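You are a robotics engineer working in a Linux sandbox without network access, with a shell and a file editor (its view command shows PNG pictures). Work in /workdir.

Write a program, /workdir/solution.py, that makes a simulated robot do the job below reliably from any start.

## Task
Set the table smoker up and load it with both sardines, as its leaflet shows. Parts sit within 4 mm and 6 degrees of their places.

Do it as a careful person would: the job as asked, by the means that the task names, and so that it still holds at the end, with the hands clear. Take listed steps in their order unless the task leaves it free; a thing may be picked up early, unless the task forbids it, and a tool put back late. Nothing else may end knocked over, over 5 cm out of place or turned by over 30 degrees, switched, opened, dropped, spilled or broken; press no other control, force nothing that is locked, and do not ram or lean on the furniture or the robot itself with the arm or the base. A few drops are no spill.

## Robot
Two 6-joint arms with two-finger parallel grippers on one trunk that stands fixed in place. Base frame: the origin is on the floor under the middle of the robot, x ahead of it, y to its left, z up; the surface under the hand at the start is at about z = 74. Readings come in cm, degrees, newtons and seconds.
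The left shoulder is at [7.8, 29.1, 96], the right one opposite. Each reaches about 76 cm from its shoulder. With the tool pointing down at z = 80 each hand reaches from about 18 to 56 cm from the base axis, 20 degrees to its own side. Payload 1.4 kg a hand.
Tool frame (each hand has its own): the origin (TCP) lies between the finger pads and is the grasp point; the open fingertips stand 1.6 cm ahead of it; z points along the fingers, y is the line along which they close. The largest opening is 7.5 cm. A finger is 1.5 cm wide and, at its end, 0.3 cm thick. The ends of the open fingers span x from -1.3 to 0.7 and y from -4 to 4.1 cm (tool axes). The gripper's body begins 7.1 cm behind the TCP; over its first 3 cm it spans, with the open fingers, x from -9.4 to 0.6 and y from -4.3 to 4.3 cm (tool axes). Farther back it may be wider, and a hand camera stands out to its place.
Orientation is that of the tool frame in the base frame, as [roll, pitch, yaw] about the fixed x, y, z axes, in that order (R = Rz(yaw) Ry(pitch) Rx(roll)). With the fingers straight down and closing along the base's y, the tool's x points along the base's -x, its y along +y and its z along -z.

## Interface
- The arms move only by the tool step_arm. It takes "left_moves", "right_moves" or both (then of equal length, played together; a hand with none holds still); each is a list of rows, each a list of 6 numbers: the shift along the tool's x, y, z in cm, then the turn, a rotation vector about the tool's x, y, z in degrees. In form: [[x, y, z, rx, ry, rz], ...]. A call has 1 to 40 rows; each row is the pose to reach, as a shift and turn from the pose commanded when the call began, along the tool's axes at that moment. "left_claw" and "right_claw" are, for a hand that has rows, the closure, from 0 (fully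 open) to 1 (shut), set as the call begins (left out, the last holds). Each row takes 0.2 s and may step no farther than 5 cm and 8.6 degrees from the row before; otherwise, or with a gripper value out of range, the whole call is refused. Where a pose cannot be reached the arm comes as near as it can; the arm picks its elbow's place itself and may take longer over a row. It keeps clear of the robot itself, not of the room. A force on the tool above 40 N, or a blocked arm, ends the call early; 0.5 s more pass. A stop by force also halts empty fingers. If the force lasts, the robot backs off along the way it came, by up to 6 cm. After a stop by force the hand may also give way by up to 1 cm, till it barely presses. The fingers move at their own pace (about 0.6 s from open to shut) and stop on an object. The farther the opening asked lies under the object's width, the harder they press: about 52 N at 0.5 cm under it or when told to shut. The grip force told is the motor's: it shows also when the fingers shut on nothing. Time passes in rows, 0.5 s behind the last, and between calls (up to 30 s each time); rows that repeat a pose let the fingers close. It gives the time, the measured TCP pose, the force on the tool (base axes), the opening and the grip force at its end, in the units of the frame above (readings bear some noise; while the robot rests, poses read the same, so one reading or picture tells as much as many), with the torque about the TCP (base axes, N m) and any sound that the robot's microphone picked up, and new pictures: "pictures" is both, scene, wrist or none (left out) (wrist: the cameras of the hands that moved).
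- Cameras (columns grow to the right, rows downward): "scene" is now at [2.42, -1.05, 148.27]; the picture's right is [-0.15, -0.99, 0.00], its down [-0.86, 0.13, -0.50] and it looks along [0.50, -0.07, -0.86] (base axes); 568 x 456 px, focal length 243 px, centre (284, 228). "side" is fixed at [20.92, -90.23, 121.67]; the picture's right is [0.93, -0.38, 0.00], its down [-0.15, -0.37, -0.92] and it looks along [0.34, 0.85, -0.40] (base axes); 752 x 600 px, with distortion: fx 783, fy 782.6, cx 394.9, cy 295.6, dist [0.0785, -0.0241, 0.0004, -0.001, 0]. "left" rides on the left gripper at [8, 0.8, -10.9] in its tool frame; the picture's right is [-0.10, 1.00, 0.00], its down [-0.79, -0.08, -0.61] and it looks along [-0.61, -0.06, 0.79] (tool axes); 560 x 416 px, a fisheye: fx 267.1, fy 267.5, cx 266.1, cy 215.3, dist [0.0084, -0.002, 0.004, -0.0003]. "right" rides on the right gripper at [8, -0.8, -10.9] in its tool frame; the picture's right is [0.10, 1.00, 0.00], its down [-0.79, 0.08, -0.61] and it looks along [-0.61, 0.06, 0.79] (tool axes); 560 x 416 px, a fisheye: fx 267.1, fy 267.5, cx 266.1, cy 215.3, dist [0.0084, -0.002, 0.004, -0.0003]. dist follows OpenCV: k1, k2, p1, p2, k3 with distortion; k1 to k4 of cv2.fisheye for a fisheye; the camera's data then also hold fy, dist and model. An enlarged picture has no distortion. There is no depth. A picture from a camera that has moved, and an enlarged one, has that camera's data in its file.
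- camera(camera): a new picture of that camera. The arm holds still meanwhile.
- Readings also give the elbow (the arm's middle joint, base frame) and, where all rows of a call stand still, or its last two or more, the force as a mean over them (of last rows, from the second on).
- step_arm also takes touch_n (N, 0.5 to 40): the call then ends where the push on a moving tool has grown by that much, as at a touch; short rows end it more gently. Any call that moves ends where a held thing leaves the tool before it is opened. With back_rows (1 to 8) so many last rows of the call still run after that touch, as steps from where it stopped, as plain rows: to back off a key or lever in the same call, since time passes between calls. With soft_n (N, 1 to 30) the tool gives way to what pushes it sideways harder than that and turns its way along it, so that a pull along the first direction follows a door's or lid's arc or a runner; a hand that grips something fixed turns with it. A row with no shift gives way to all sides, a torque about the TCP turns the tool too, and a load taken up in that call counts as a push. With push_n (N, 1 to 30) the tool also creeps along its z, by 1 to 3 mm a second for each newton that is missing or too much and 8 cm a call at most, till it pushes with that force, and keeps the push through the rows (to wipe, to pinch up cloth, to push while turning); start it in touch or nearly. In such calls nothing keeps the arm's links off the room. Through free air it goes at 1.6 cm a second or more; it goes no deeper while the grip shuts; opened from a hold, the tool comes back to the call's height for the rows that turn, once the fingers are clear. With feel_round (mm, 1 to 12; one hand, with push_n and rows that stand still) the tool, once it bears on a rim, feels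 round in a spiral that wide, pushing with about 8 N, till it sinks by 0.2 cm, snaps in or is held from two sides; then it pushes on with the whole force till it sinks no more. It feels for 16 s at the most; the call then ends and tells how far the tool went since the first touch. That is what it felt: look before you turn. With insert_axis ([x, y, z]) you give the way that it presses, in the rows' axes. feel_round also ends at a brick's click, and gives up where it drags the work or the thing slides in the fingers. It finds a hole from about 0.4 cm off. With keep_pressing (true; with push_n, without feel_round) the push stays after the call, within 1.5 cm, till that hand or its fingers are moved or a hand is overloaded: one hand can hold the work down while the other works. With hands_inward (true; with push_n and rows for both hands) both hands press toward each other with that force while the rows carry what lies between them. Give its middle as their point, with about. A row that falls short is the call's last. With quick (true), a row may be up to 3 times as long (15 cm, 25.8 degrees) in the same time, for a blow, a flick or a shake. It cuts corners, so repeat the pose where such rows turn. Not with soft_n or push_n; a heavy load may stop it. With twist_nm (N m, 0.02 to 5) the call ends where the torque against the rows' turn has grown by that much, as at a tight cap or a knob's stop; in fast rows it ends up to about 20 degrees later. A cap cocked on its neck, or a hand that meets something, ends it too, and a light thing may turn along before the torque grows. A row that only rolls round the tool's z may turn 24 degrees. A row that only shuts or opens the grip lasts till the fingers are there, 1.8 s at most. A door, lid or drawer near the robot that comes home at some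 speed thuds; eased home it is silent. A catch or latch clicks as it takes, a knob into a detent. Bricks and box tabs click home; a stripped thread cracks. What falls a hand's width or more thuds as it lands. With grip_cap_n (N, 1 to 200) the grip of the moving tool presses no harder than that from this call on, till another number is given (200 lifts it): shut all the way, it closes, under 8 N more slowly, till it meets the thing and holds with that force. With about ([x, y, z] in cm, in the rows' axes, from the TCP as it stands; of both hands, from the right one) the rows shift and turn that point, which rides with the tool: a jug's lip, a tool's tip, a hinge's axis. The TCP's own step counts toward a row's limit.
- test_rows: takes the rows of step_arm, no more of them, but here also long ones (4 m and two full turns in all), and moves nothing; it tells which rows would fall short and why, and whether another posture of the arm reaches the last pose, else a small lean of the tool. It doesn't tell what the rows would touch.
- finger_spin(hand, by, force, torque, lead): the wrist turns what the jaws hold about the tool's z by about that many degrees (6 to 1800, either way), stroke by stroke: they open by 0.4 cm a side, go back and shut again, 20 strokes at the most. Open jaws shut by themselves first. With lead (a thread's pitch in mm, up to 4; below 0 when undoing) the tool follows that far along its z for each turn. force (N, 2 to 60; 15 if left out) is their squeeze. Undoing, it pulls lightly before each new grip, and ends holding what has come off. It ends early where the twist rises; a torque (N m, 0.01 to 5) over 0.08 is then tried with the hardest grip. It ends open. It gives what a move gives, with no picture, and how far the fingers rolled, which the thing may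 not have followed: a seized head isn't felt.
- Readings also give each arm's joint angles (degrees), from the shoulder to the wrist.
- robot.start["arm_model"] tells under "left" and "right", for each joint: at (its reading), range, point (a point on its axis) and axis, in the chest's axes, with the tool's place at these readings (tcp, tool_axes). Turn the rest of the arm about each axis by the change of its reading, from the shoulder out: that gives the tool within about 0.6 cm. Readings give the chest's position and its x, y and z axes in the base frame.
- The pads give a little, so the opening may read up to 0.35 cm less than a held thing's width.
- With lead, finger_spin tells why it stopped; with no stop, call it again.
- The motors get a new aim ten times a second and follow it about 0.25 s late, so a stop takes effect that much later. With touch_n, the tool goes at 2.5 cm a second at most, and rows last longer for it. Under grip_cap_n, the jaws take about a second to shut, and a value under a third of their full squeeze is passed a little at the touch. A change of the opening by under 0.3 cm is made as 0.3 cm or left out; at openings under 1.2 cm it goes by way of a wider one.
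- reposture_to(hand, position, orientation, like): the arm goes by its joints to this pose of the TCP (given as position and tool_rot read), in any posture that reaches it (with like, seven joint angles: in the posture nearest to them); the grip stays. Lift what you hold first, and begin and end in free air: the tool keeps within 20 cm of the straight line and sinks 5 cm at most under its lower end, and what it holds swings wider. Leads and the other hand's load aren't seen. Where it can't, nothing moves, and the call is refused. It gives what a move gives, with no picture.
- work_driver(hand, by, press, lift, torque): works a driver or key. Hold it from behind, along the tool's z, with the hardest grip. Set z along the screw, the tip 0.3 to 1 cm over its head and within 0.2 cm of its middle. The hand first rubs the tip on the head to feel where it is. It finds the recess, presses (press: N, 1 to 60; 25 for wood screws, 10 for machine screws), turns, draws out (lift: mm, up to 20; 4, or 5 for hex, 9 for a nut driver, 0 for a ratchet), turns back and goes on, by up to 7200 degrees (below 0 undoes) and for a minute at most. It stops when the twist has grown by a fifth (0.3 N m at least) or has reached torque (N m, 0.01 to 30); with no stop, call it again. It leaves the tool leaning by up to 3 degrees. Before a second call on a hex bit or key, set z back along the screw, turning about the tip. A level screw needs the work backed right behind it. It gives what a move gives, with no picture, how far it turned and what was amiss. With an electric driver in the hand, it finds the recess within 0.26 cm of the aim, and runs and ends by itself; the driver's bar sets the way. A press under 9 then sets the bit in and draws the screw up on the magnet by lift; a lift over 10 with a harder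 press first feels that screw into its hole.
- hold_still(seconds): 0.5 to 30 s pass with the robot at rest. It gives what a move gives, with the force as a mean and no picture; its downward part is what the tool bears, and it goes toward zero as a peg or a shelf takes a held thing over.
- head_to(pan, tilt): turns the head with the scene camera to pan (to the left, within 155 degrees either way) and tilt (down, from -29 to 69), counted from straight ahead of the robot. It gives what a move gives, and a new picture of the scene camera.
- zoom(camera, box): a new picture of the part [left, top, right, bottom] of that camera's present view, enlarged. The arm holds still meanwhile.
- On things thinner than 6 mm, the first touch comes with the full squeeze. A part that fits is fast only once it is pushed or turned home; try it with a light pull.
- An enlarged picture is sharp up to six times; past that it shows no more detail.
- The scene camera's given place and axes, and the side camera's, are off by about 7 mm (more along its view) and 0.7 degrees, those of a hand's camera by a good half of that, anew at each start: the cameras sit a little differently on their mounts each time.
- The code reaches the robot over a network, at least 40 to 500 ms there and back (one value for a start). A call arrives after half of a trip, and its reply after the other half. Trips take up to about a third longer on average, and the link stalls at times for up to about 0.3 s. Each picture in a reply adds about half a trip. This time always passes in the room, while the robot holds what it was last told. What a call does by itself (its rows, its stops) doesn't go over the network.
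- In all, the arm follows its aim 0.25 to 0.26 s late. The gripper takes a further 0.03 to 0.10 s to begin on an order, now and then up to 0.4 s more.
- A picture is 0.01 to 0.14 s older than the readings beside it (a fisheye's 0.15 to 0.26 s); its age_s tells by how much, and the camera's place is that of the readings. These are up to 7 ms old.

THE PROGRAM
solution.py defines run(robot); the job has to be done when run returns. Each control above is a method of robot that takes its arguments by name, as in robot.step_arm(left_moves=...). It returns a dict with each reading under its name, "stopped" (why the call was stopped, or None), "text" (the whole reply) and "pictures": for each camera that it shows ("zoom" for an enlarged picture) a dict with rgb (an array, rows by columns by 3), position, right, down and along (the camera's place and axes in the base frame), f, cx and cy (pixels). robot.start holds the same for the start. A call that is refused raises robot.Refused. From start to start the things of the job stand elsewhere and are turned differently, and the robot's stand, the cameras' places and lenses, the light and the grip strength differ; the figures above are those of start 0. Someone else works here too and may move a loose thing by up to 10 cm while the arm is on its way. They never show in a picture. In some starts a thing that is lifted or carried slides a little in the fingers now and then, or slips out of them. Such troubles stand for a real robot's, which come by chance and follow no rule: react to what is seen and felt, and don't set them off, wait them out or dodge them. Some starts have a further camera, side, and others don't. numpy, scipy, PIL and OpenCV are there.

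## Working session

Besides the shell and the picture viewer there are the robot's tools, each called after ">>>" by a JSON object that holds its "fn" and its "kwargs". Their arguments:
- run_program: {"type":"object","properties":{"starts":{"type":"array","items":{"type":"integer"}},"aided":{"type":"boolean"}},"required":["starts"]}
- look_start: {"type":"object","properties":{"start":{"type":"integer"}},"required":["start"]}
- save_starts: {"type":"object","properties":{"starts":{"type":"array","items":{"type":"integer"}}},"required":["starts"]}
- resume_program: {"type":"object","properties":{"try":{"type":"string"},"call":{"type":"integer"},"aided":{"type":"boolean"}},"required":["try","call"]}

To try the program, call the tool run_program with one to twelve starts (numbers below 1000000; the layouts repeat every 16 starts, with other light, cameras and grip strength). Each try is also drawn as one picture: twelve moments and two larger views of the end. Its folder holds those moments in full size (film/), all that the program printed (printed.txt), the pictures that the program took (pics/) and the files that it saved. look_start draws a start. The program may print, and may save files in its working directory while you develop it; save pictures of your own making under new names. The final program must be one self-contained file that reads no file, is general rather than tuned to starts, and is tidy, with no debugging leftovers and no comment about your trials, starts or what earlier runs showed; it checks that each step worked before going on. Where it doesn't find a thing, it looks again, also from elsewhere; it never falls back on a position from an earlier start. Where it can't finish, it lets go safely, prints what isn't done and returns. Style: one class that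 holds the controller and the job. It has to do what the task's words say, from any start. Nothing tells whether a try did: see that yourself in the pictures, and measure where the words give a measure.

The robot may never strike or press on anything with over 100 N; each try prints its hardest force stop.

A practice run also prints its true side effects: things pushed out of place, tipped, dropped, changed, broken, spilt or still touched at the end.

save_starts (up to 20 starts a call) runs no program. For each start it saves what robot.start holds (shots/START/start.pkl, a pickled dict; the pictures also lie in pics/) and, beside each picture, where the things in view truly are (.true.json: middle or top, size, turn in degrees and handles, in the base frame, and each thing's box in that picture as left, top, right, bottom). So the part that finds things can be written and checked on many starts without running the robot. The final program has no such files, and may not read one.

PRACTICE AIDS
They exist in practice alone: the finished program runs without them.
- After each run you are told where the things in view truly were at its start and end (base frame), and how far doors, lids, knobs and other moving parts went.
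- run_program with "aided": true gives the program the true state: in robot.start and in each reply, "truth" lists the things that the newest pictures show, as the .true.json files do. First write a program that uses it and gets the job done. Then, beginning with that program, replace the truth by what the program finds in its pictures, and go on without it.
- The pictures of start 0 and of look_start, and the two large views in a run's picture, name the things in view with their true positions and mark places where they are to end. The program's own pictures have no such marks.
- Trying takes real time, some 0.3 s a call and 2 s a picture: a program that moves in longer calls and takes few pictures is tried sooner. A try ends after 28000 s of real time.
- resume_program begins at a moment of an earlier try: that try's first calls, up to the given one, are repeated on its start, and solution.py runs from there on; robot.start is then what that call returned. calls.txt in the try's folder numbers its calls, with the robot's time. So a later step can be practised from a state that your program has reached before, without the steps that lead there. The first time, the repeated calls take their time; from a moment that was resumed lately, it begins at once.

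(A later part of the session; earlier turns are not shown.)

```bash
cd /workdir; cat src/p3_vision.py src/p4_plan.py
```

```text
# ---------------------------------------------------------------- pictures

DIRECTIONS = 12
Match = namedtuple('Match', 'pose share score count information pull')


def camera_pose(picture):
    u, _, v = np.linalg.svd(np.array([picture['right'], picture['down'], picture['along']], float).T)
    return pose(picture['position'], u @ v)


def project(picture, points):
    """Pixels of points given in the camera's frame."""
    if picture.get('model') == 'fisheye':
        r = np.hypot(points[..., 0], points[..., 1]) + 1e-9
        a = np.arctan2(r, points[..., 2])
        scale = a * np.polyval(np.r_[np.array(picture['dist'])[::-1], 1], a * a) / r
    else:
        scale = 1 / np.maximum(points[..., 2], 1e-3)
    focal = np.array([picture['f'], picture.get('fy', picture['f'])])
    return points[..., :2] * scale[..., None] * focal + [picture['cx'] - .5, picture['cy'] - .5]


def in_view(picture, points):
    pixels = project(picture, points)
    inside = ((pixels > 2) & (pixels < np.array(picture['rgb'].shape[1::-1]) - 3)).all(-1)
    return inside & (points[..., 2] > np.maximum(.56 * np.linalg.norm(points, axis=-1), 1))


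def with_edges(picture, cover=(), fish=None):
    """The picture with its gradient tensor and, for each direction, the distance to the nearest edge in quarter pixels.
    Edges are left out within the hull of cover, points in the camera's frame. For a fish at that distance, thin bright
    lines such as wires are left out too, and the blue-green of its back counts for more."""
    light = np.log(picture['rgb'].astype(np.float32) + 30)
    if fish:
        wire = cv2.getStructuringElement(cv2.MORPH_ELLIPSE, (int(.45 * picture['f'] / fish) // 2 * 2 + 1,) * 2)
        light = np.dstack([cv2.morphologyEx(light.mean(2), cv2.MORPH_OPEN, wire),
                           4 * cv2.GaussianBlur(light[..., 1:].mean(2) - light[..., 0], (0, 0), 1.2)])
    light = cv2.GaussianBlur(light, (0, 0), .9)
    gx, gy = cv2.Scharr(light, -1, 1, 0) / 32, cv2.Scharr(light, -1, 0, 1) / 32
    xx, xy, yy = (gx * gx).mean(2), (gx * gy).mean(2), (gy * gy).mean(2)
    angle, strength = .5 * np.arctan2(2 * xy, xx - yy), np.sqrt(np.hypot(2 * xy, xx - yy))
    noise = max(.008, 3 * float(np.percentile(strength, 35)))
    mask = np.ones_like(strength)
    if len(cover):
        cv2.fillConvexPoly(mask, cv2.convexHull(np.clip(project(picture, cover), -2000, 2000).astype(np.int32)), 0)
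        mask = cv2.erode(mask, np.ones((9, 9)))
        xx, xy, yy, strength = xx * mask, xy * mask, yy * mask, strength * mask
    x, y = np.meshgrid(*(np.arange(n, dtype=np.float32) for n in strength.shape[::-1]))
    ridge = strength > noise
    for side in (-1, 1):
        ridge &= strength >= cv2.remap(strength, x + side * np.cos(angle), y + side * np.sin(angle), cv2.INTER_LINEAR)
    nearest = []
    for k in range(DIRECTIONS):
        on = ridge & (np.cos(2 * (angle - k * np.pi / DIRECTIONS)) > np.cos(2.2 * np.pi / DIRECTIONS))
        on &= cv2.boxFilter(on.astype(np.uint8), -1, (5, 5), normalize=False) >= 4
        nearest.append(np.minimum(4 * cv2.distanceTransform((~on).astype(np.uint8), cv2.DIST_L2, 3), 255))
    return dict(picture, cover=cover, clear=mask > 0, tensor=np.dstack([xx, xy, yy]), noise=noise,
                nearest=np.array(nearest, np.uint8))


def seen_edges(picture, members, T, blockers, count):
    """Edge points of members, (shape, pose in a frame that is at T from the camera), which neither they nor
    blockers, (shape, pose from the camera, margin), hide; with their directions and edge numbers."""
    found = []
    blockers = list(blockers) + [(shape, T @ M, -.02) for shape, M in members]
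    for index, (shape, M) in enumerate(members):
        points, ways, numbers = outline(shape, inv(T @ M)[:3, 3], .15 if shape.body else .3)
        found.append((apply(M, points), ways @ M[:3, :3].T, np.where(numbers < 0, -1, numbers + 1000 * index)))
    points, ways, numbers = (np.concatenate(column) for column in zip(*found))
    keep = np.flatnonzero(in_view(picture, apply(T, points)))
    x, y = project(picture, apply(T, points[keep])).astype(int).T
    keep = keep[picture['clear'][y, x]]
    for shape, B, margin in blockers:
        keep = keep[~hidden(shape, apply(inv(B) @ T, points[keep]), inv(B)[:3, 3], margin)]
    keep = keep[np.linspace(0, len(keep) - 1, min(count, len(keep))).astype(int)]
    return points[keep], ways[keep], numbers[keep]


def linearised(picture, T, points, ways):
    """Pixels of edge points, the edges' normals there, and how the pixels move with a nudge of T."""
    placed = apply(T, points)
    pixels = project(picture, placed)
    slope = np.stack([project(picture, placed + step) - pixels for step in np.eye(3) * 1e-3], -1) * 1e3
    along = (slope @ (ways @ T[:3, :3].T)[..., None])[..., 0]
    along /= np.linalg.norm(along, axis=1)[:, None] + 1e-9
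    return pixels, np.c_[-along[:, 1], along[:, 0]], np.concatenate([slope, np.cross((placed - T[:3, 3])[:, None], slope)], -1)


def direction_bins(normals):
    return np.round(np.arctan2(normals[:, 1], normals[:, 0]) / np.pi * DIRECTIONS).astype(int) % DIRECTIONS


def signs(numbers):
    return np.where(numbers < 0, -1, 1)


def search(picture, members, T0, covariance, blockers, tries=1200):
    """The pose near T0 whose edges lie closest to the picture's, by an annealed random search."""
    random = np.random.default_rng(0)
    root = np.linalg.cholesky(covariance + 1e-10 * np.eye(6))
    height, width = picture['rgb'].shape[:2]
    best, pool, blur = np.zeros(6), None, None
    while True:
        T = nudge(T0, root @ best)
        points, ways, numbers = seen_edges(picture, members, T, blockers, 200)
        if len(points) < 12:
            return T
        pixels, normals, slope = linearised(picture, T, points, ways)
        slope = slope @ root
        across = np.einsum('ni,nij->nj', normals, slope)
        stiffness = across.T @ across / len(points)
        if pool is None:
            if np.trace(stiffness) < .7:
                return T
            blur = float(np.clip(np.sqrt(np.trace(stiffness)) / 3, 1.5, 9))
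            pool = np.vstack([best, 1.3 * random.standard_normal((2 * tries, 6))])
        else:
            steps = random.standard_normal((tries, 6)) @ np.linalg.cholesky(np.linalg.inv(2 * np.eye(6) + stiffness / blur ** 2)).T
            pool = np.vstack([pool, pool[(random.random(tries) ** 2 * len(pool)).astype(int)] + steps * random.uniform(.3, 1.2, (tries, 1))])
        x, y = (np.clip(pixels[:, i] + (pool - best) @ slope[:, i].T + .5, 0, size - 1).astype(int) for i, size in enumerate((width, height)))
        gain = 1 / (1 + (np.arange(256) / 4 / blur) ** 2)
        score = gain[picture['nearest'].ravel()[(direction_bins(normals) * height + y) * width + x]] @ signs(numbers) / len(points)
        pool = pool[np.argsort(.004 * (pool ** 2).sum(1) - score)[:60]]
        best = pool[0]
        if blur < 1.1:
            return nudge(T0, root @ best)
        blur *= .72


def edge_offsets(picture, pixels, normals, reach):
    """How far along its normal each point is from an edge of the picture (99 for none), and that edge's weight."""
    steps = np.arange(-reach - .5, reach + .6, .5)
    places = (pixels[:, None] + steps[:, None] * normals[:, None]).astype(np.float32)
    xx, xy, yy = np.moveaxis(cv2.remap(picture['tensor'], places[..., 0], places[..., 1], cv2.INTER_LINEAR), -1, 0)
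    nx, ny = normals[:, :1], normals[:, 1:]
    across = xx * nx * nx + 2 * xy * nx * ny + yy * ny * ny
    profile = cv2.GaussianBlur(np.sqrt(np.maximum(across - 4 * (xx + yy - across), 0)).astype(np.float32), (5, 1), .9)
    before, here, after = profile[:, :-2], profile[:, 1:-1], profile[:, 2:]
    peak = (here >= before) & (here > after) & (here > .8 * picture['noise'])
    offset = steps[1:-1] + .25 * (before - after) / np.minimum(before - 2 * here + after, -1e-9)
    weight = here / (here + 2 * picture['noise'])
    chosen = np.arange(len(pixels)), np.where(peak, weight / (1 + (2 * offset / reach) ** 2), 0).argmax(1)
    return np.where(peak[chosen], offset[chosen], 99.), weight[chosen] * peak[chosen]


def match(picture, members, T0, covariance, blockers=()):
    """Fits members, expected at T0 from the camera, to the picture's edges. Gives the pose, the share of their edge
    points that met an edge, a finer score, and the evidence on the nudge from T0 as an information matrix and vector."""
    T = search(picture, members, T0, covariance, blockers)
    prior = np.linalg.inv(covariance + 1e-10 * np.eye(6))
    for turn_number, reach in enumerate((3, 3, 2.5, 2.5, 2, 2)):
        if turn_number % 3 == 0:
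            points, ways, numbers = seen_edges(picture, members, T, blockers, 600)
        if len(points) < 12:
            return Match(T0, 0., 0., 0, np.zeros((6, 6)), np.zeros(6))
        pixels, normals, slope = linearised(picture, T, points, ways)
        across = np.einsum('ni,nij->nj', normals, slope)
        offset, weight = edge_offsets(picture, pixels, normals, reach)
        variance = .3 ** 2 + (.03 * np.linalg.norm(across[:, :3], axis=1)) ** 2
        _, edge, size = np.unique(numbers, return_inverse=True, return_counts=True)
        weighted = across.T * weight * (numbers >= 0) / variance / (1 + offset ** 2 / (4 * variance)) ** 2 / (2 + size[edge] / 4)
        information, pull = weighted @ across, weighted @ (offset + across @ between(T0, T))
        T = nudge(T0, np.linalg.solve(information + prior, pull))
    met = np.abs(offset[numbers >= 0]) < 1.5
    return Match(T, met.sum() / max(len(met), 1), np.mean(signs(numbers) / (1 + offset ** 2)), len(met), information, pull)


def tempered(found, floor):
    """A match's evidence, made no surer than the covariance floor allows."""
    softening = np.linalg.inv(np.eye(6) + found.information @ floor)
    return softening @ found.information, softening @ found.pull


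def faces_as_taken(picture, T, blockers):
    """Whether the end of a cup at T that the camera sees looks as it should, the top speckled with chips and the bottom
    plain; None if too little of it shows."""
    points = seen_edges(picture, [(CUP_ENDS, EYE)], T, blockers, 600)[0]
    facing = -T[:3, 2] @ T[:3, 3] / np.linalg.norm(T[:3, 3])
    if len(points) < 35 or abs(facing) < .25:
        return None
    x, y = project(picture, apply(T, points)).round().astype(int).T
    blue = np.log(cv2.blur(picture['rgb'], (3, 3))[y, x, 2] + 30.)
    return (np.median(np.abs(blue[2:] - blue[:-2])) > .09) == (facing > 0)


def from_above(picture, camera, region):
    """The picture as its camera would take it looking straight down, cut to a region (x0, x1, y0, y1) of the table."""
    x0, x1, y0, y1 = region
    above, scale = pose(camera[:3, 3], np.diag([1., -1, -1])), 9
    view = dict(f=scale * (camera[2, 3] - TABLE), cx=scale * (camera[0, 3] - x0), cy=scale * (y1 - camera[1, 3]))
    x, y = np.meshgrid(np.arange(x0, x1, 1 / scale) + .5 / scale, np.arange(y1, y0, -1 / scale) - .5 / scale)
    pixels = project(picture, apply(inv(camera), np.dstack([x, y, np.full_like(x, TABLE)]))).astype(np.float32)
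    rgb = cv2.remap(picture['rgb'], pixels[..., 0], pixels[..., 1], cv2.INTER_LINEAR, borderMode=cv2.BORDER_REFLECT)
    return with_edges(dict(view, rgb=rgb)), above


def candidates(view, above, region, members, step, yaws, count=6):
    """The likeliest ways to turn members about the upright and shift them along the table, in a view from above."""
    xs, ys = np.arange(region[0], region[1], step), np.arange(region[2], region[3], step)
    gain = (1 / (1 + (np.arange(256) / 4 / (5 * step)) ** 2)).astype(np.float32)
    gains = gain[np.pad(view['nearest'], ((0, 0), (1, 1), (1, 1)), constant_values=255)]
    scores = np.zeros((len(yaws), len(ys), len(xs)), np.float32)
    for score, yaw in zip(scores, yaws):
        T = inv(above) @ flat(xs.mean(), ys.mean(), 0, yaw)
        points, ways, numbers = seen_edges(view, members, T, (), 100)
        pixels, normals, slope = linearised(view, T, points, ways)
        for (u, v), k, scale, sign in zip(pixels + 1.5, direction_bins(normals), slope[:, 0, 0], signs(numbers)):
            rows = np.clip(v - scale * (ys - ys.mean()), 0, gains.shape[1] - 1).astype(int)
            columns = np.clip(u + scale * (xs - xs.mean()), 0, gains.shape[2] - 1).astype(int)
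            score += int(sign) * gains[k][rows][:, columns]
    places = []
    for _ in range(count):
        k, j, i = np.unravel_index(scores.argmax(), scores.shape)
        places.append(flat(xs[i], ys[j], 0, yaws[k]))
        alike = np.abs((np.array(yaws) - yaws[k] + 180) % 360 - 180) < 100
        scores[np.ix_(alike | (yaws[-1] < 180), np.abs(ys - ys[j]) < 2.5, np.abs(xs - xs[i]) < 2.5)] = 0
    return places


# ---------------------------------------------------------------- grasps

# Where each part belongs: on what and how high above that one's foot. On its way down it passes gates, narrow places
# that high above its seat (0: it is lined up once more before it lands), with this clearance. Its height, as the cameras
# tell it, may be off by slack, and while it is held it seems nearer to the robot by bias.
Seat = namedtuple('Seat', 'support height gates clearance slack bias')
SEATS = {
    'burner': Seat('stand', .6, (.7,), .2, .38, -.03),
    'pan': Seat('stand', 6.2, (1.2,), .2, .6, .08),
    'cup': Seat('pan', .33, (7.45, .55), .2, .38, 0),
    'plate': Seat('pan', .33, (7.45, 3.7, 0), .3, .7, .1),
    'rack': Seat('pan', 4, (3.8, 0), .3, .7, .06),
    'sardine': Seat('pan', 4.4, (3.4, 0), .25, .6, 0),
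    'lid': Seat('pan', 7.05, (.75,), .3, .38, .03),
}
STEPS = ('burner', 'pan', 'cup', 'plate', 'rack', 'sardine 1', 'sardine 2', 'lid')
SARDINE_OFFSET = 2.82
ROUND = ('burner', 'cup')
HEADINGS = {'burner': 1, 'cup': 1, 'sardine': 360}  # the turn after which a part looks the same, if not 180
FOOT = {what: np.array(mirrored([corner])) for what, corner in (
    ('stand', (9.8, 6.4, 0)), ('burner', (0, 0, 0)), ('cup', (0, 0, 0)), ('pan', (9.2, 5.8, 0)), ('plate', (7.65, 5.3, 0)),
    ('rack', (8.7, 5.3, 0)), ('sardine', (3.5, .2, .8)), ('lid', (8.7, 5.3, 0)))}

# Holds: where on the part, how high the fingertips, the camera's sides, the width held, the opening to come with,
# how far the fingers reach over it, and a cost.
ALL_SIDES = tuple(range(0, 360, 15))
HOLDS = {
    'stand': [((0, 0), .55, ALL_SIDES, 6.2, 7.5, .7, 0)],
    'burner': [((0, 0), 1.15, ALL_SIDES, 5, 6.2, 1.35, 0)],
    'cup': [((0, 0), .8, ALL_SIDES, 4.5, 5.4, 1.2, 0)],
    'lid': [((0, 0), 1.7, ALL_SIDES, 2.8, 4.4, 2, 0)],
    'pan': [((x, y), 5.4, (0, 180), .2, 2, 2.4, .08 * x * x) for x in (-4, -2, 0, 2, 4) for y in (-5.7, 5.7)],
    'plate': [((x, 0), 2.6, (0, 180), .36, 1.8, .8, .5 * x * x) for x in (-1, 0, 1)] + [((0, 0), 2.6, (90, 270), 4, 5, .8, .6)],
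    'rack': [((x, 0), 1, (0, 180), .3, 1.8, 2, .4 * x * x) for x in (-1, 0, 1)] + [((0, 0), 1.2, (90, 270), 4.9, 5.9, 1.8, .6)],
    'sardine': [((x, 0), .15, (0, 180), 2.8, 3.3, 1.3, .3 * (x + 1.2) ** 2) for x in (-2.2, -1.2, -.2)],
< truncated lines 258-294 >
...P_COSTS = {what: np.array([grasp.cost for grasp in grasps]) for what, grasps in GRASPS.items()}
GRASP_HULLS = {what: np.array([apply(grasp.pose, hull(grasp.opening)) for grasp in grasps]) for what, grasps in GRASPS.items()}
FAMILIES = {what: grasps[-1].family + 1 for what, grasps in GRASPS.items()}
TALLEST = 8
BERTH = .03 + .05 * np.maximum(np.linalg.norm(hull(0) - [0, 0, 1.6], axis=1) - 1, 0)


def by_family(what, costs):
    return costs.reshape(costs.shape[:-1] + (FAMILIES[what], -1))


def others(layout, *names):
    return [(kind(name), T) for name, T in layout.items() if name not in names]


def crowding(what, T, things):
    """A cost for each grasp of a part at T among things; infinite where the hand doesn't fit."""
    points = apply(T, GRASP_HULLS[what])
    free = np.minimum(room(points, things + [(what, T)] * (what in SHAPES)), points[..., 2] - TABLE)
    spare = ((free - BERTH) / (2 * BERTH))[:, BERTH > .3].min(1)
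    costs = .4 * np.clip(1 - spare, 0, 1) ** 2 + .8 * (free < BERTH).any(1) + GRASP_COSTS[what] / 2
    if kind(what) == 'sardine':  # no fin or wall may come between the fingers
        spans = np.array([np.linspace(*apply(T @ grasp.pose, mirrored([(.1, grasp.opening / 2, .6)], (1,))), 30) for grasp in GRASPS[what]])
        costs[room(spans, things).min(1) == 0] = np.inf
    return np.where((free > .65 * BERTH).all(1), costs, np.inf)


def beyond(points, ground):
    """How far points are outside the known table, where other things may stand; toward the robot there are none."""
    planes = ground[ground[:, 0] > -.5]
    return (points[..., :2] @ planes[:, :2].T + planes[:, 2]).max(-1)


def trespass(points, ground):
    """A cost for a hand whose points are low over the unknown table."""
    return .5 * (np.maximum(beyond(points, ground) - 3.5, 0) * (points[..., 2] < TABLE + TALLEST + 2.5)).max(-1)


def access(what, T, things, rise, shunned=()):
    """A cost for each hand and grasp of a part at T, from where it has to go up by rise. It is higher near the
    shunned pairs of hand and tool pose."""
    poses = T @ GRASP_POSES[what]
    costs = np.array([np.maximum(strain(hand, poses), strain(hand, flat(z=rise) @ poses)) for hand in HANDS])
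    for hand, failed in shunned:
        costs[HANDS.index(hand)] += .7 * np.exp(-((poses - failed) ** 2 * [4, 4, 4, .05]).sum((1, 2)))
    return costs + crowding(what, T, things)


def survey(what, places, crowded):
    """Like access for many places at once, by place, hand and family, with one crowding for all."""
    usable = np.isfinite(crowded)
    costs = np.full((len(places), 2, len(crowded)), np.inf)
    for h, hand in enumerate(HANDS):
        near = np.linalg.norm(places[:, :2, 3] - SHOULDER[hand][:2], axis=1) < 72
        costs[np.ix_(near, [h], usable)] = (strain(hand, places[near, None] @ GRASP_POSES[what][usable]) + crowded[usable])[:, None]
    return by_family(what, costs).min(-1)


# ---------------------------------------------------------------- plans

Transfer = namedtuple('Transfer', 'cost hand grasp goal')
Slide = namedtuple('Slide', 'cost route')
TOLL, DETOUR, CRAMPED = 1.5, 3.0, 16.0


def seat_pose(name, layout, flip=0):
    """Where a part belongs, its support being where the layout has it."""
    seat = SEATS[kind(name)]
    offset = {'sardine 1': SARDINE_OFFSET, 'sardine 2': -SARDINE_OFFSET}.get(name, 0)
    return layout[seat.support] @ flat(yaw=flip) @ flat(0, offset, seat.height)


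def rise(name):
    return SEATS[kind(name)].gates[0] + 1


def transfer(name, layout, goal, lift, ground, shunned=()):
    """The best hand and grasp to take a part to goal, and that goal turned as the grasp will bring it."""
    what, things = kind(name), others(layout, name)
    pick, place = (by_family(what, access(what, T, things, up, shunned) + trespass(apply(T, GRASP_HULLS[what]), ground))
                   for T, up in ((layout[name], 3), (goal, lift)))
    costs = pick.min(-1) + place.min(-1)
    h, family = np.unravel_index(costs.argmin(), costs.shape)
    taken, given = (GRASPS[what][family * pick.shape[-1] + side[h, family].argmin()] for side in (pick, place))
    return Transfer(costs.min(), HANDS[h], taken, goal @ given.pose @ inv(taken.pose))


def clear_at(what, places, things, ground, margin):
    """At which places a part would stand on the known table with that much room around it."""
    x, y = HALF_SIZE[what]
    ring = [(a, b) for a in np.linspace(-x, x, 9) for b in np.linspace(-y, y, 7)]
    points = apply(places, np.array([(a, b, .5) for a, b in ring]))
    on_table = (points[..., :2] @ ground[:, :2].T + ground[:, 2]).max((1, 2)) < 0
    result = on_table.copy()
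    for other, T in things:
        local = np.abs(apply(inv(T), points.reshape(-1, 3))[:, :2]).reshape(len(places), -1, 2)
        result &= np.linalg.norm(np.maximum(local - HALF_SIZE[other], 0), axis=-1).min(1) > margin
    return result


def free_places(name, layout, ground):
    yaws = range(0, HEADINGS.get(kind(name), 180), 20)
    places = np.array([flat(x, y, TABLE, yaw) for x in np.arange(24, 64, 2.) for y in np.arange(-40, 41, 2.) for yaw in yaws])
    return places[clear_at(kind(name), places, others(layout, name), ground, 1.2)]


def resting_place(name, layout, ground, hand, grasp, near):
    """A free place on the table, not far from near, where the hand can put down what it holds."""
    places = free_places(name, layout, ground)
    places = np.vstack([places @ flat(yaw=yaw) for yaw in range(0, 360, 30 if kind(name) in ROUND else 180)])
    costs = strain(hand, places @ grasp.pose) + .1 * np.linalg.norm(places[:, :2, 3] - near[:2, 3], axis=1)
    for index in np.argsort(costs)[:200]:
        points = apply(places[index] @ grasp.pose, hull(grasp.opening))
        if costs[index] < np.inf and room(points, others(layout, name)).min() > .8 and not trespass(points, ground):
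            return places[index]
    return near


def stopover(name, layout, goal, ground, shunned):
    """A transfer to a free place on the table from where the part can better be taken to goal."""
    what, things = kind(name), others(layout, name)
    places = free_places(name, layout, ground)
    there = survey(what, places, crowding(what, flat(z=TABLE), []))
    first = (there + by_family(what, access(what, layout[name], things, 3)).min(-1)).min((1, 2))
    second = (there + by_family(what, access(what, goal, things, rise(name))).min(-1)).min((1, 2))
    plans = [Transfer(np.inf, None, None, None)]
    for index in np.argsort(first + second)[:40:4]:
        plan = transfer(name, layout, places[index], 3, ground, shunned)
        onward = transfer(name, {**layout, name: plan.goal}, goal, rise(name), ground, shunned)
        plans.append(plan._replace(cost=plan.cost + onward.cost))
    return min(plans, key=lambda plan: plan.cost)


def tipped(what, roll, pitch=0):
    """A part tipped that far about its x and its y, its lowest point at zero."""
    T = pose(axes=turn(np.radians([roll, pitch, 0])))
    return flat(z=-apply(T, SKELETON[what])[:, 2].min()) @ T


def tumbles(what):
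    """Ways in which a part may lie after a fall, other than flat."""
    if what in ROUND:
        return [tipped(what, roll) for roll in (30, 90)]
    if what == 'sardine':
        return [tipped(what, 0, pitch) for pitch in (-20, 20)]
    return [tipped(what, roll) for roll in (20, 40, 60, 85, 155, 175)] + [tipped(what, 0, pitch) for pitch in (18, 36)]


def could_rest(what, T, things):
    """Whether a part at T is borne by the table or by things, and isn't sunk into them."""
    points = apply(T, SKELETON[what])
    gaps = np.minimum(room(points, things), points[:, 2] - TABLE)
    return -1 < gaps.min() < 2 and (gaps == 0).mean() < .5


def at_rest(T):
    """A round part rocked from T onto its foot or its side, whichever is nearer."""
    axis, lying = T[:3, 2], tilt(T) > 60
    about = np.cross([0, 0, 1], axis)
    return nudge(T, np.r_[0, 0, 0, about / (np.linalg.norm(about) + 1e-9) * np.radians(90 * lying - tilt(T))])


def righting(name, layout, ground, shunned):
    """A transfer that turns a round part from its side so far that it drops on its foot, or from upside down onto its side.
    Where that can't be done, it lays the part as it is where it can."""
    what, spots, plans = kind(name), free_places(name, layout, ground), [Transfer(np.inf, None, None, None)]
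    pick = by_family(what, access(what, layout[name], others(layout, name), 3)).min(-1)
    for slant, cost in ((25, 1.2), (42, 2.1), (90, 4.5)) if tilt(layout[name]) > 60 else ((80, 0), (0, 4.5)):
        places = np.vstack([spots @ flat(yaw=yaw) @ tipped(what, slant) for yaw in range(0, 360, 30)])
        there = survey(what, places, crowding(what, flat(z=TABLE) @ tipped(what, slant), []))
        rest = cost + np.where(slant % 90, 0, 2 * there.min((1, 2))) + .04 * np.abs(places[:, 0, 3] - 40)
        for index in np.argsort((there + pick).min((1, 2)) + rest)[:240:10]:
            plan = transfer(name, layout, places[index], 3, ground, shunned)
            plans.append(plan._replace(cost=plan.cost + rest[index]))
    return min(plans, key=lambda plan: plan.cost)


def aside(name, layout, ground):
    """A transfer to a free place on the table that leaves more room round the stand."""
    places = free_places(name, layout, ground)
    gaps = np.linalg.norm(apply(places, SKELETON[kind(name)])[..., :2] - layout['stand'][:2, 3], axis=-1).min(1)
    plans = [transfer(name, layout, place, 3, ground) for place in places[np.argsort(-gaps)[:8]]]
    return next((plan for plan in plans if plan.cost < DETOUR), Transfer(np.inf, None, None, None))


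def with_stand_at(T, layout, done):
    motion = T @ inv(layout['stand'])
    return {name: motion @ place if name == 'stand' or name in done else place for name, place in layout.items()}


def outlook(layout, done, stands, flips):
    """What each step still to do would cost, by pose of the stand and step."""
    layout, columns = dict(layout), {}
    motions = stands @ inv(layout['stand'])
    built = ['stand'] + list(done)
    for name in (name for name in STEPS if name not in done):
        what, goals = kind(name), [seat_pose(name, layout, flip) for flip in (flips if kind(name) == 'sardine' else [0])]
        pick = by_family(what, access(what, layout[name], others(layout, name, *built[:len(built) * (len(stands) > 1)]), 3)).min(-1)
        crowded = crowding(what, goals[0], [(kind(part), layout[part]) for part in built])
        place = np.array([survey(what, flat(z=rise(name)) @ motions @ goal, crowded) for goal in goals])
        columns[name] = np.minimum((place + pick).min((2, 3)), place.min((2, 3)) + DETOUR + pick.min())
        layout[name] = goals[0]
        built.append(name)
    costs = np.stack([np.broadcast_to(column, (len(flips), len(stands))) for column in columns.values()], -1)
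    best = np.minimum(costs, 20).sum(-1).argmin(0)
    return costs[best, np.arange(len(stands))], np.array(flips)[best]


def burden(costs):
    return np.minimum(costs, 20).sum(-1)


def best_slide(layout, done, ground, flips):
    """The least cost of the steps still to do, and the poses along which the stand is to be slid for that."""
    start = layout['stand']
    stay = Slide(burden(outlook(layout, done, start[None], flips)[0])[0] + 2 * DETOUR * (tilt(start) > 2), [])
    if stay.cost < TOLL + .4 * (len(STEPS) - len(done)):
        return stay
    cells = list(itertools.product(range(-11, 4), range(-13, 14), range(-8, 9)))
    places = np.array([flat(start[0, 3] + 1.75 * i, start[1, 3] + 1.75 * j, TABLE, heading(start) + 15 * k) for i, j, k in cells])
    things = others(layout, 'stand', *done)
    near = np.min([np.linalg.norm(places[:, :2, 3] - SHOULDER[hand][:2], axis=1) for hand in HANDS], axis=0) < 65
    free = {cell: place for cell, place, ok in zip(cells, places, near & clear_at('stand', places, things, ground, .9)) if ok}
    tight = dict(zip(free, ~clear_at('stand', np.reshape(list(free.values()), (-1, 4, 4)), things, ground, 1.8)))
    routes, queue = {}, [(0., (0, 0, 0), [])]
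    while queue:
        length, cell, route = heapq.heappop(queue)
        if cell not in routes:
            routes[cell] = length, route
            for step in itertools.product((-1, 0, 1), repeat=3):
                after = tuple(np.add(cell, step))
                if after in free and after not in routes:
                    heapq.heappush(queue, (length + np.linalg.norm(step) + tight[after], after, route + [after]))
    ends = [cell for cell in routes if any(cell) and sum(cell) % 2 == 0]
    if not ends:
        return stay
    effort = TOLL + np.array([.1 * routes[cell][0] + .6 * tight[cell] for cell in ends])
    rough = effort + burden(outlook(layout, done, np.array([free[cell] for cell in ends]), flips)[0])
    slides = [stay]
    for index in np.argsort(rough)[:12:2]:
        route = [free[cell] for cell in routes[ends[index]][1]]
        costs = outlook(with_stand_at(route[-1], layout, done), done, route[-1][None], flips)[0]
        slides.append(Slide(effort[index] + burden(costs)[0], route))
    return min(slides, key=lambda slide: slide.cost)


def clearing(layout, done, ground, flips, cost):
    """A loose part and its transfer aside, if a slide of the stand then beats this cost."""
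    best = None
    for name in ('plate', 'rack', 'cup', 'pan', 'lid'):
        plan = aside(name, layout, ground)
        if plan.cost < np.inf:
            total = DETOUR + plan.cost + best_slide({**layout, name: plan.goal}, done, ground, flips).cost
            if total < cost:
                best, cost = (name, plan), total
    return best


def stroke(layout, done, route, shunned):
    """The hand and grasp to move the stand by, and as much of the route as that grasp can follow."""
    costs = []
    for T in [layout['stand']] + route:
        moved = with_stand_at(T, layout, done)
        costs.append(access('stand', T, others(moved, 'stand'), 1 if costs else 3, shunned))
    worst = np.maximum.accumulate(costs)
    count = max([n for n in range(1, len(route) + 1) if worst[n].min() < 4], default=0)
    h, index = np.unravel_index((worst[count] + np.mean(costs[:count + 1], axis=0)).argmin(), worst[count].shape)
    return HANDS[h], GRASPS['stand'][index], route[:count]


def fallen(what, T, things):
    """Where a part lands if it falls straight down from T."""
    falls = np.arange(0, 30, .2)
    points = apply(T, SKELETON[what]) - falls[:, None, None] * [0, 0, 1]
    return flat(z=-falls[np.argmax(np.minimum(room(points, things), points[..., 2] - TABLE).min(1) < .1)]) @ T


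def known_table(layout):
    """Half-planes (a x + b y + c < 0) around where the parts stand, and a little farther behind the stand."""
    corners = [apply(T, np.c_[mirrored([(*HALF_SIZE[kind(name)], 0)])]) for name, T in layout.items()]
    behind = layout['stand'][:3, 3] + [[12.5, -7, 0], [12.5, 7, 0]]
    planes = ConvexHull(np.vstack(corners + [behind])[:, :2]).equations
    return planes - [0, 0, 1]
```

```bash
cd /workdir; sed -n 28,72p src/p4_plan.py
```

```text
ALL_SIDES = tuple(range(0, 360, 15))
HOLDS = {
    'stand': [((0, 0), .55, ALL_SIDES, 6.2, 7.5, .7, 0)],
    'burner': [((0, 0), 1.15, ALL_SIDES, 5, 6.2, 1.35, 0)],
    'cup': [((0, 0), .8, ALL_SIDES, 4.5, 5.4, 1.2, 0)],
    'lid': [((0, 0), 1.7, ALL_SIDES, 2.8, 4.4, 2, 0)],
    'pan': [((x, y), 5.4, (0, 180), .2, 2, 2.4, .08 * x * x) for x in (-4, -2, 0, 2, 4) for y in (-5.7, 5.7)],
    'plate': [((x, 0), 2.6, (0, 180), .36, 1.8, .8, .5 * x * x) for x in (-1, 0, 1)] + [((0, 0), 2.6, (90, 270), 4, 5, .8, .6)],
    'rack': [((x, 0), 1, (0, 180), .3, 1.8, 2, .4 * x * x) for x in (-1, 0, 1)] + [((0, 0), 1.2, (90, 270), 4.9, 5.9, 1.8, .6)],
    'sardine': [((x, 0), .15, (0, 180), 2.8, 3.3, 1.3, .3 * (x + 1.2) ** 2) for x in (-2.2, -1.2, -.2)],
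    'sardine askew': [((x, 0), .15, (0, 180), width, width + .5, 1.3, cost) for x, width, cost in ((-4.6, 2.3, .8), (-1.2, 2.8, 0), (4.2, 1.5, .8))],
}
# Grasps of one family differ only by a turn that leaves the part looking the same.
Grasp = namedtuple('Grasp', 'pose depth width opening cost family')
LEANS, TOPPLED_LEANS = list(range(-10, 51, 5)), [-80, -70, -60, -50, -40, 65, 75, 85, 95]
TWISTS = list(itertools.product(range(-24, 25, 8), (-12, 0, 12)))  # about the upright and about a fish's length


def make_grasps(what):
    grasps, families = [], {}
    leans, twists = LEANS + TOPPLED_LEANS * (what in ROUND), TWISTS if what == 'sardine askew' else [(0, 0)]
    for (x, y), tips, sides, width, opening, depth, cost in HOLDS[what]:
        for side, lean, (skew, roll) in itertools.product(sides, leans, twists):
            axes, wide = turn([np.radians(roll), 0, 0]) @ tool((0, 0, 0), side + skew, lean)[:3, :3], opening + .04 * abs(skew)
            lowest = min((axes @ [edge, end * wide / 2, 1.6])[2] for edge in (.7, -.5) for end in (-1, 1))
            place = np.array([x, y, 0]) - axes @ [.1, 0, 1.6 - depth / 2]
            same = (x, y, side) if kind(what) == 'sardine' else () if what in ROUND else min((x, y, side), (-x, -y, (side + 180) % 360))
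            grasps.append(Grasp(pose((*place[:2], tips - lowest), axes), depth, width, wide,
                                cost + ((lean - 10) ** 2 + skew ** 2 + 3 * roll ** 2) / 900, families.setdefault((same, lean), len(families))))
    return sorted(grasps, key=lambda grasp: grasp.family)


def hull(opening):
    """Points on the fingers, the gripper's body and its camera, in the tool frame."""
    finger = ((1.6, .7, -.5, .2), (.8, .75, -1.3, .33), (-.1, .8, -2.2, .47), (-1, .9, -3, .6), (-1.8, .95, -3.8, .9),
              (-2.5, 1, -4.5, 1.2), (-3.5, 1.05, -6, 1.6), (-4.2, 1.1, -9.2, 1.9), (-5.3, 1.1, -9.3, 2.35))
    points = [(x, side * (opening / 2 + y), z) for z, front, back, thick in finger for side in (-1, 1)
              for x in np.linspace(back, front, 2 + int((front - back) / 1.4)) for y in (0, thick)]
    points += itertools.product(np.linspace(-9.4, .8, 5), np.linspace(-4.3, 4.3, 5), (-6.3, -8))
    points += itertools.product(range(0, 8), (-1, 1), (-11.3,))
    points += [(8.7 + x, y, z - 11.8) for x, z in ((-1.4, 0), (1.4, 0), (0, 1.4), (0, -1.4)) for y in (-1.8, 1.8)]
    return np.array(points, float)


GRASPS = {what: make_grasps(what) for what in HOLDS}
```

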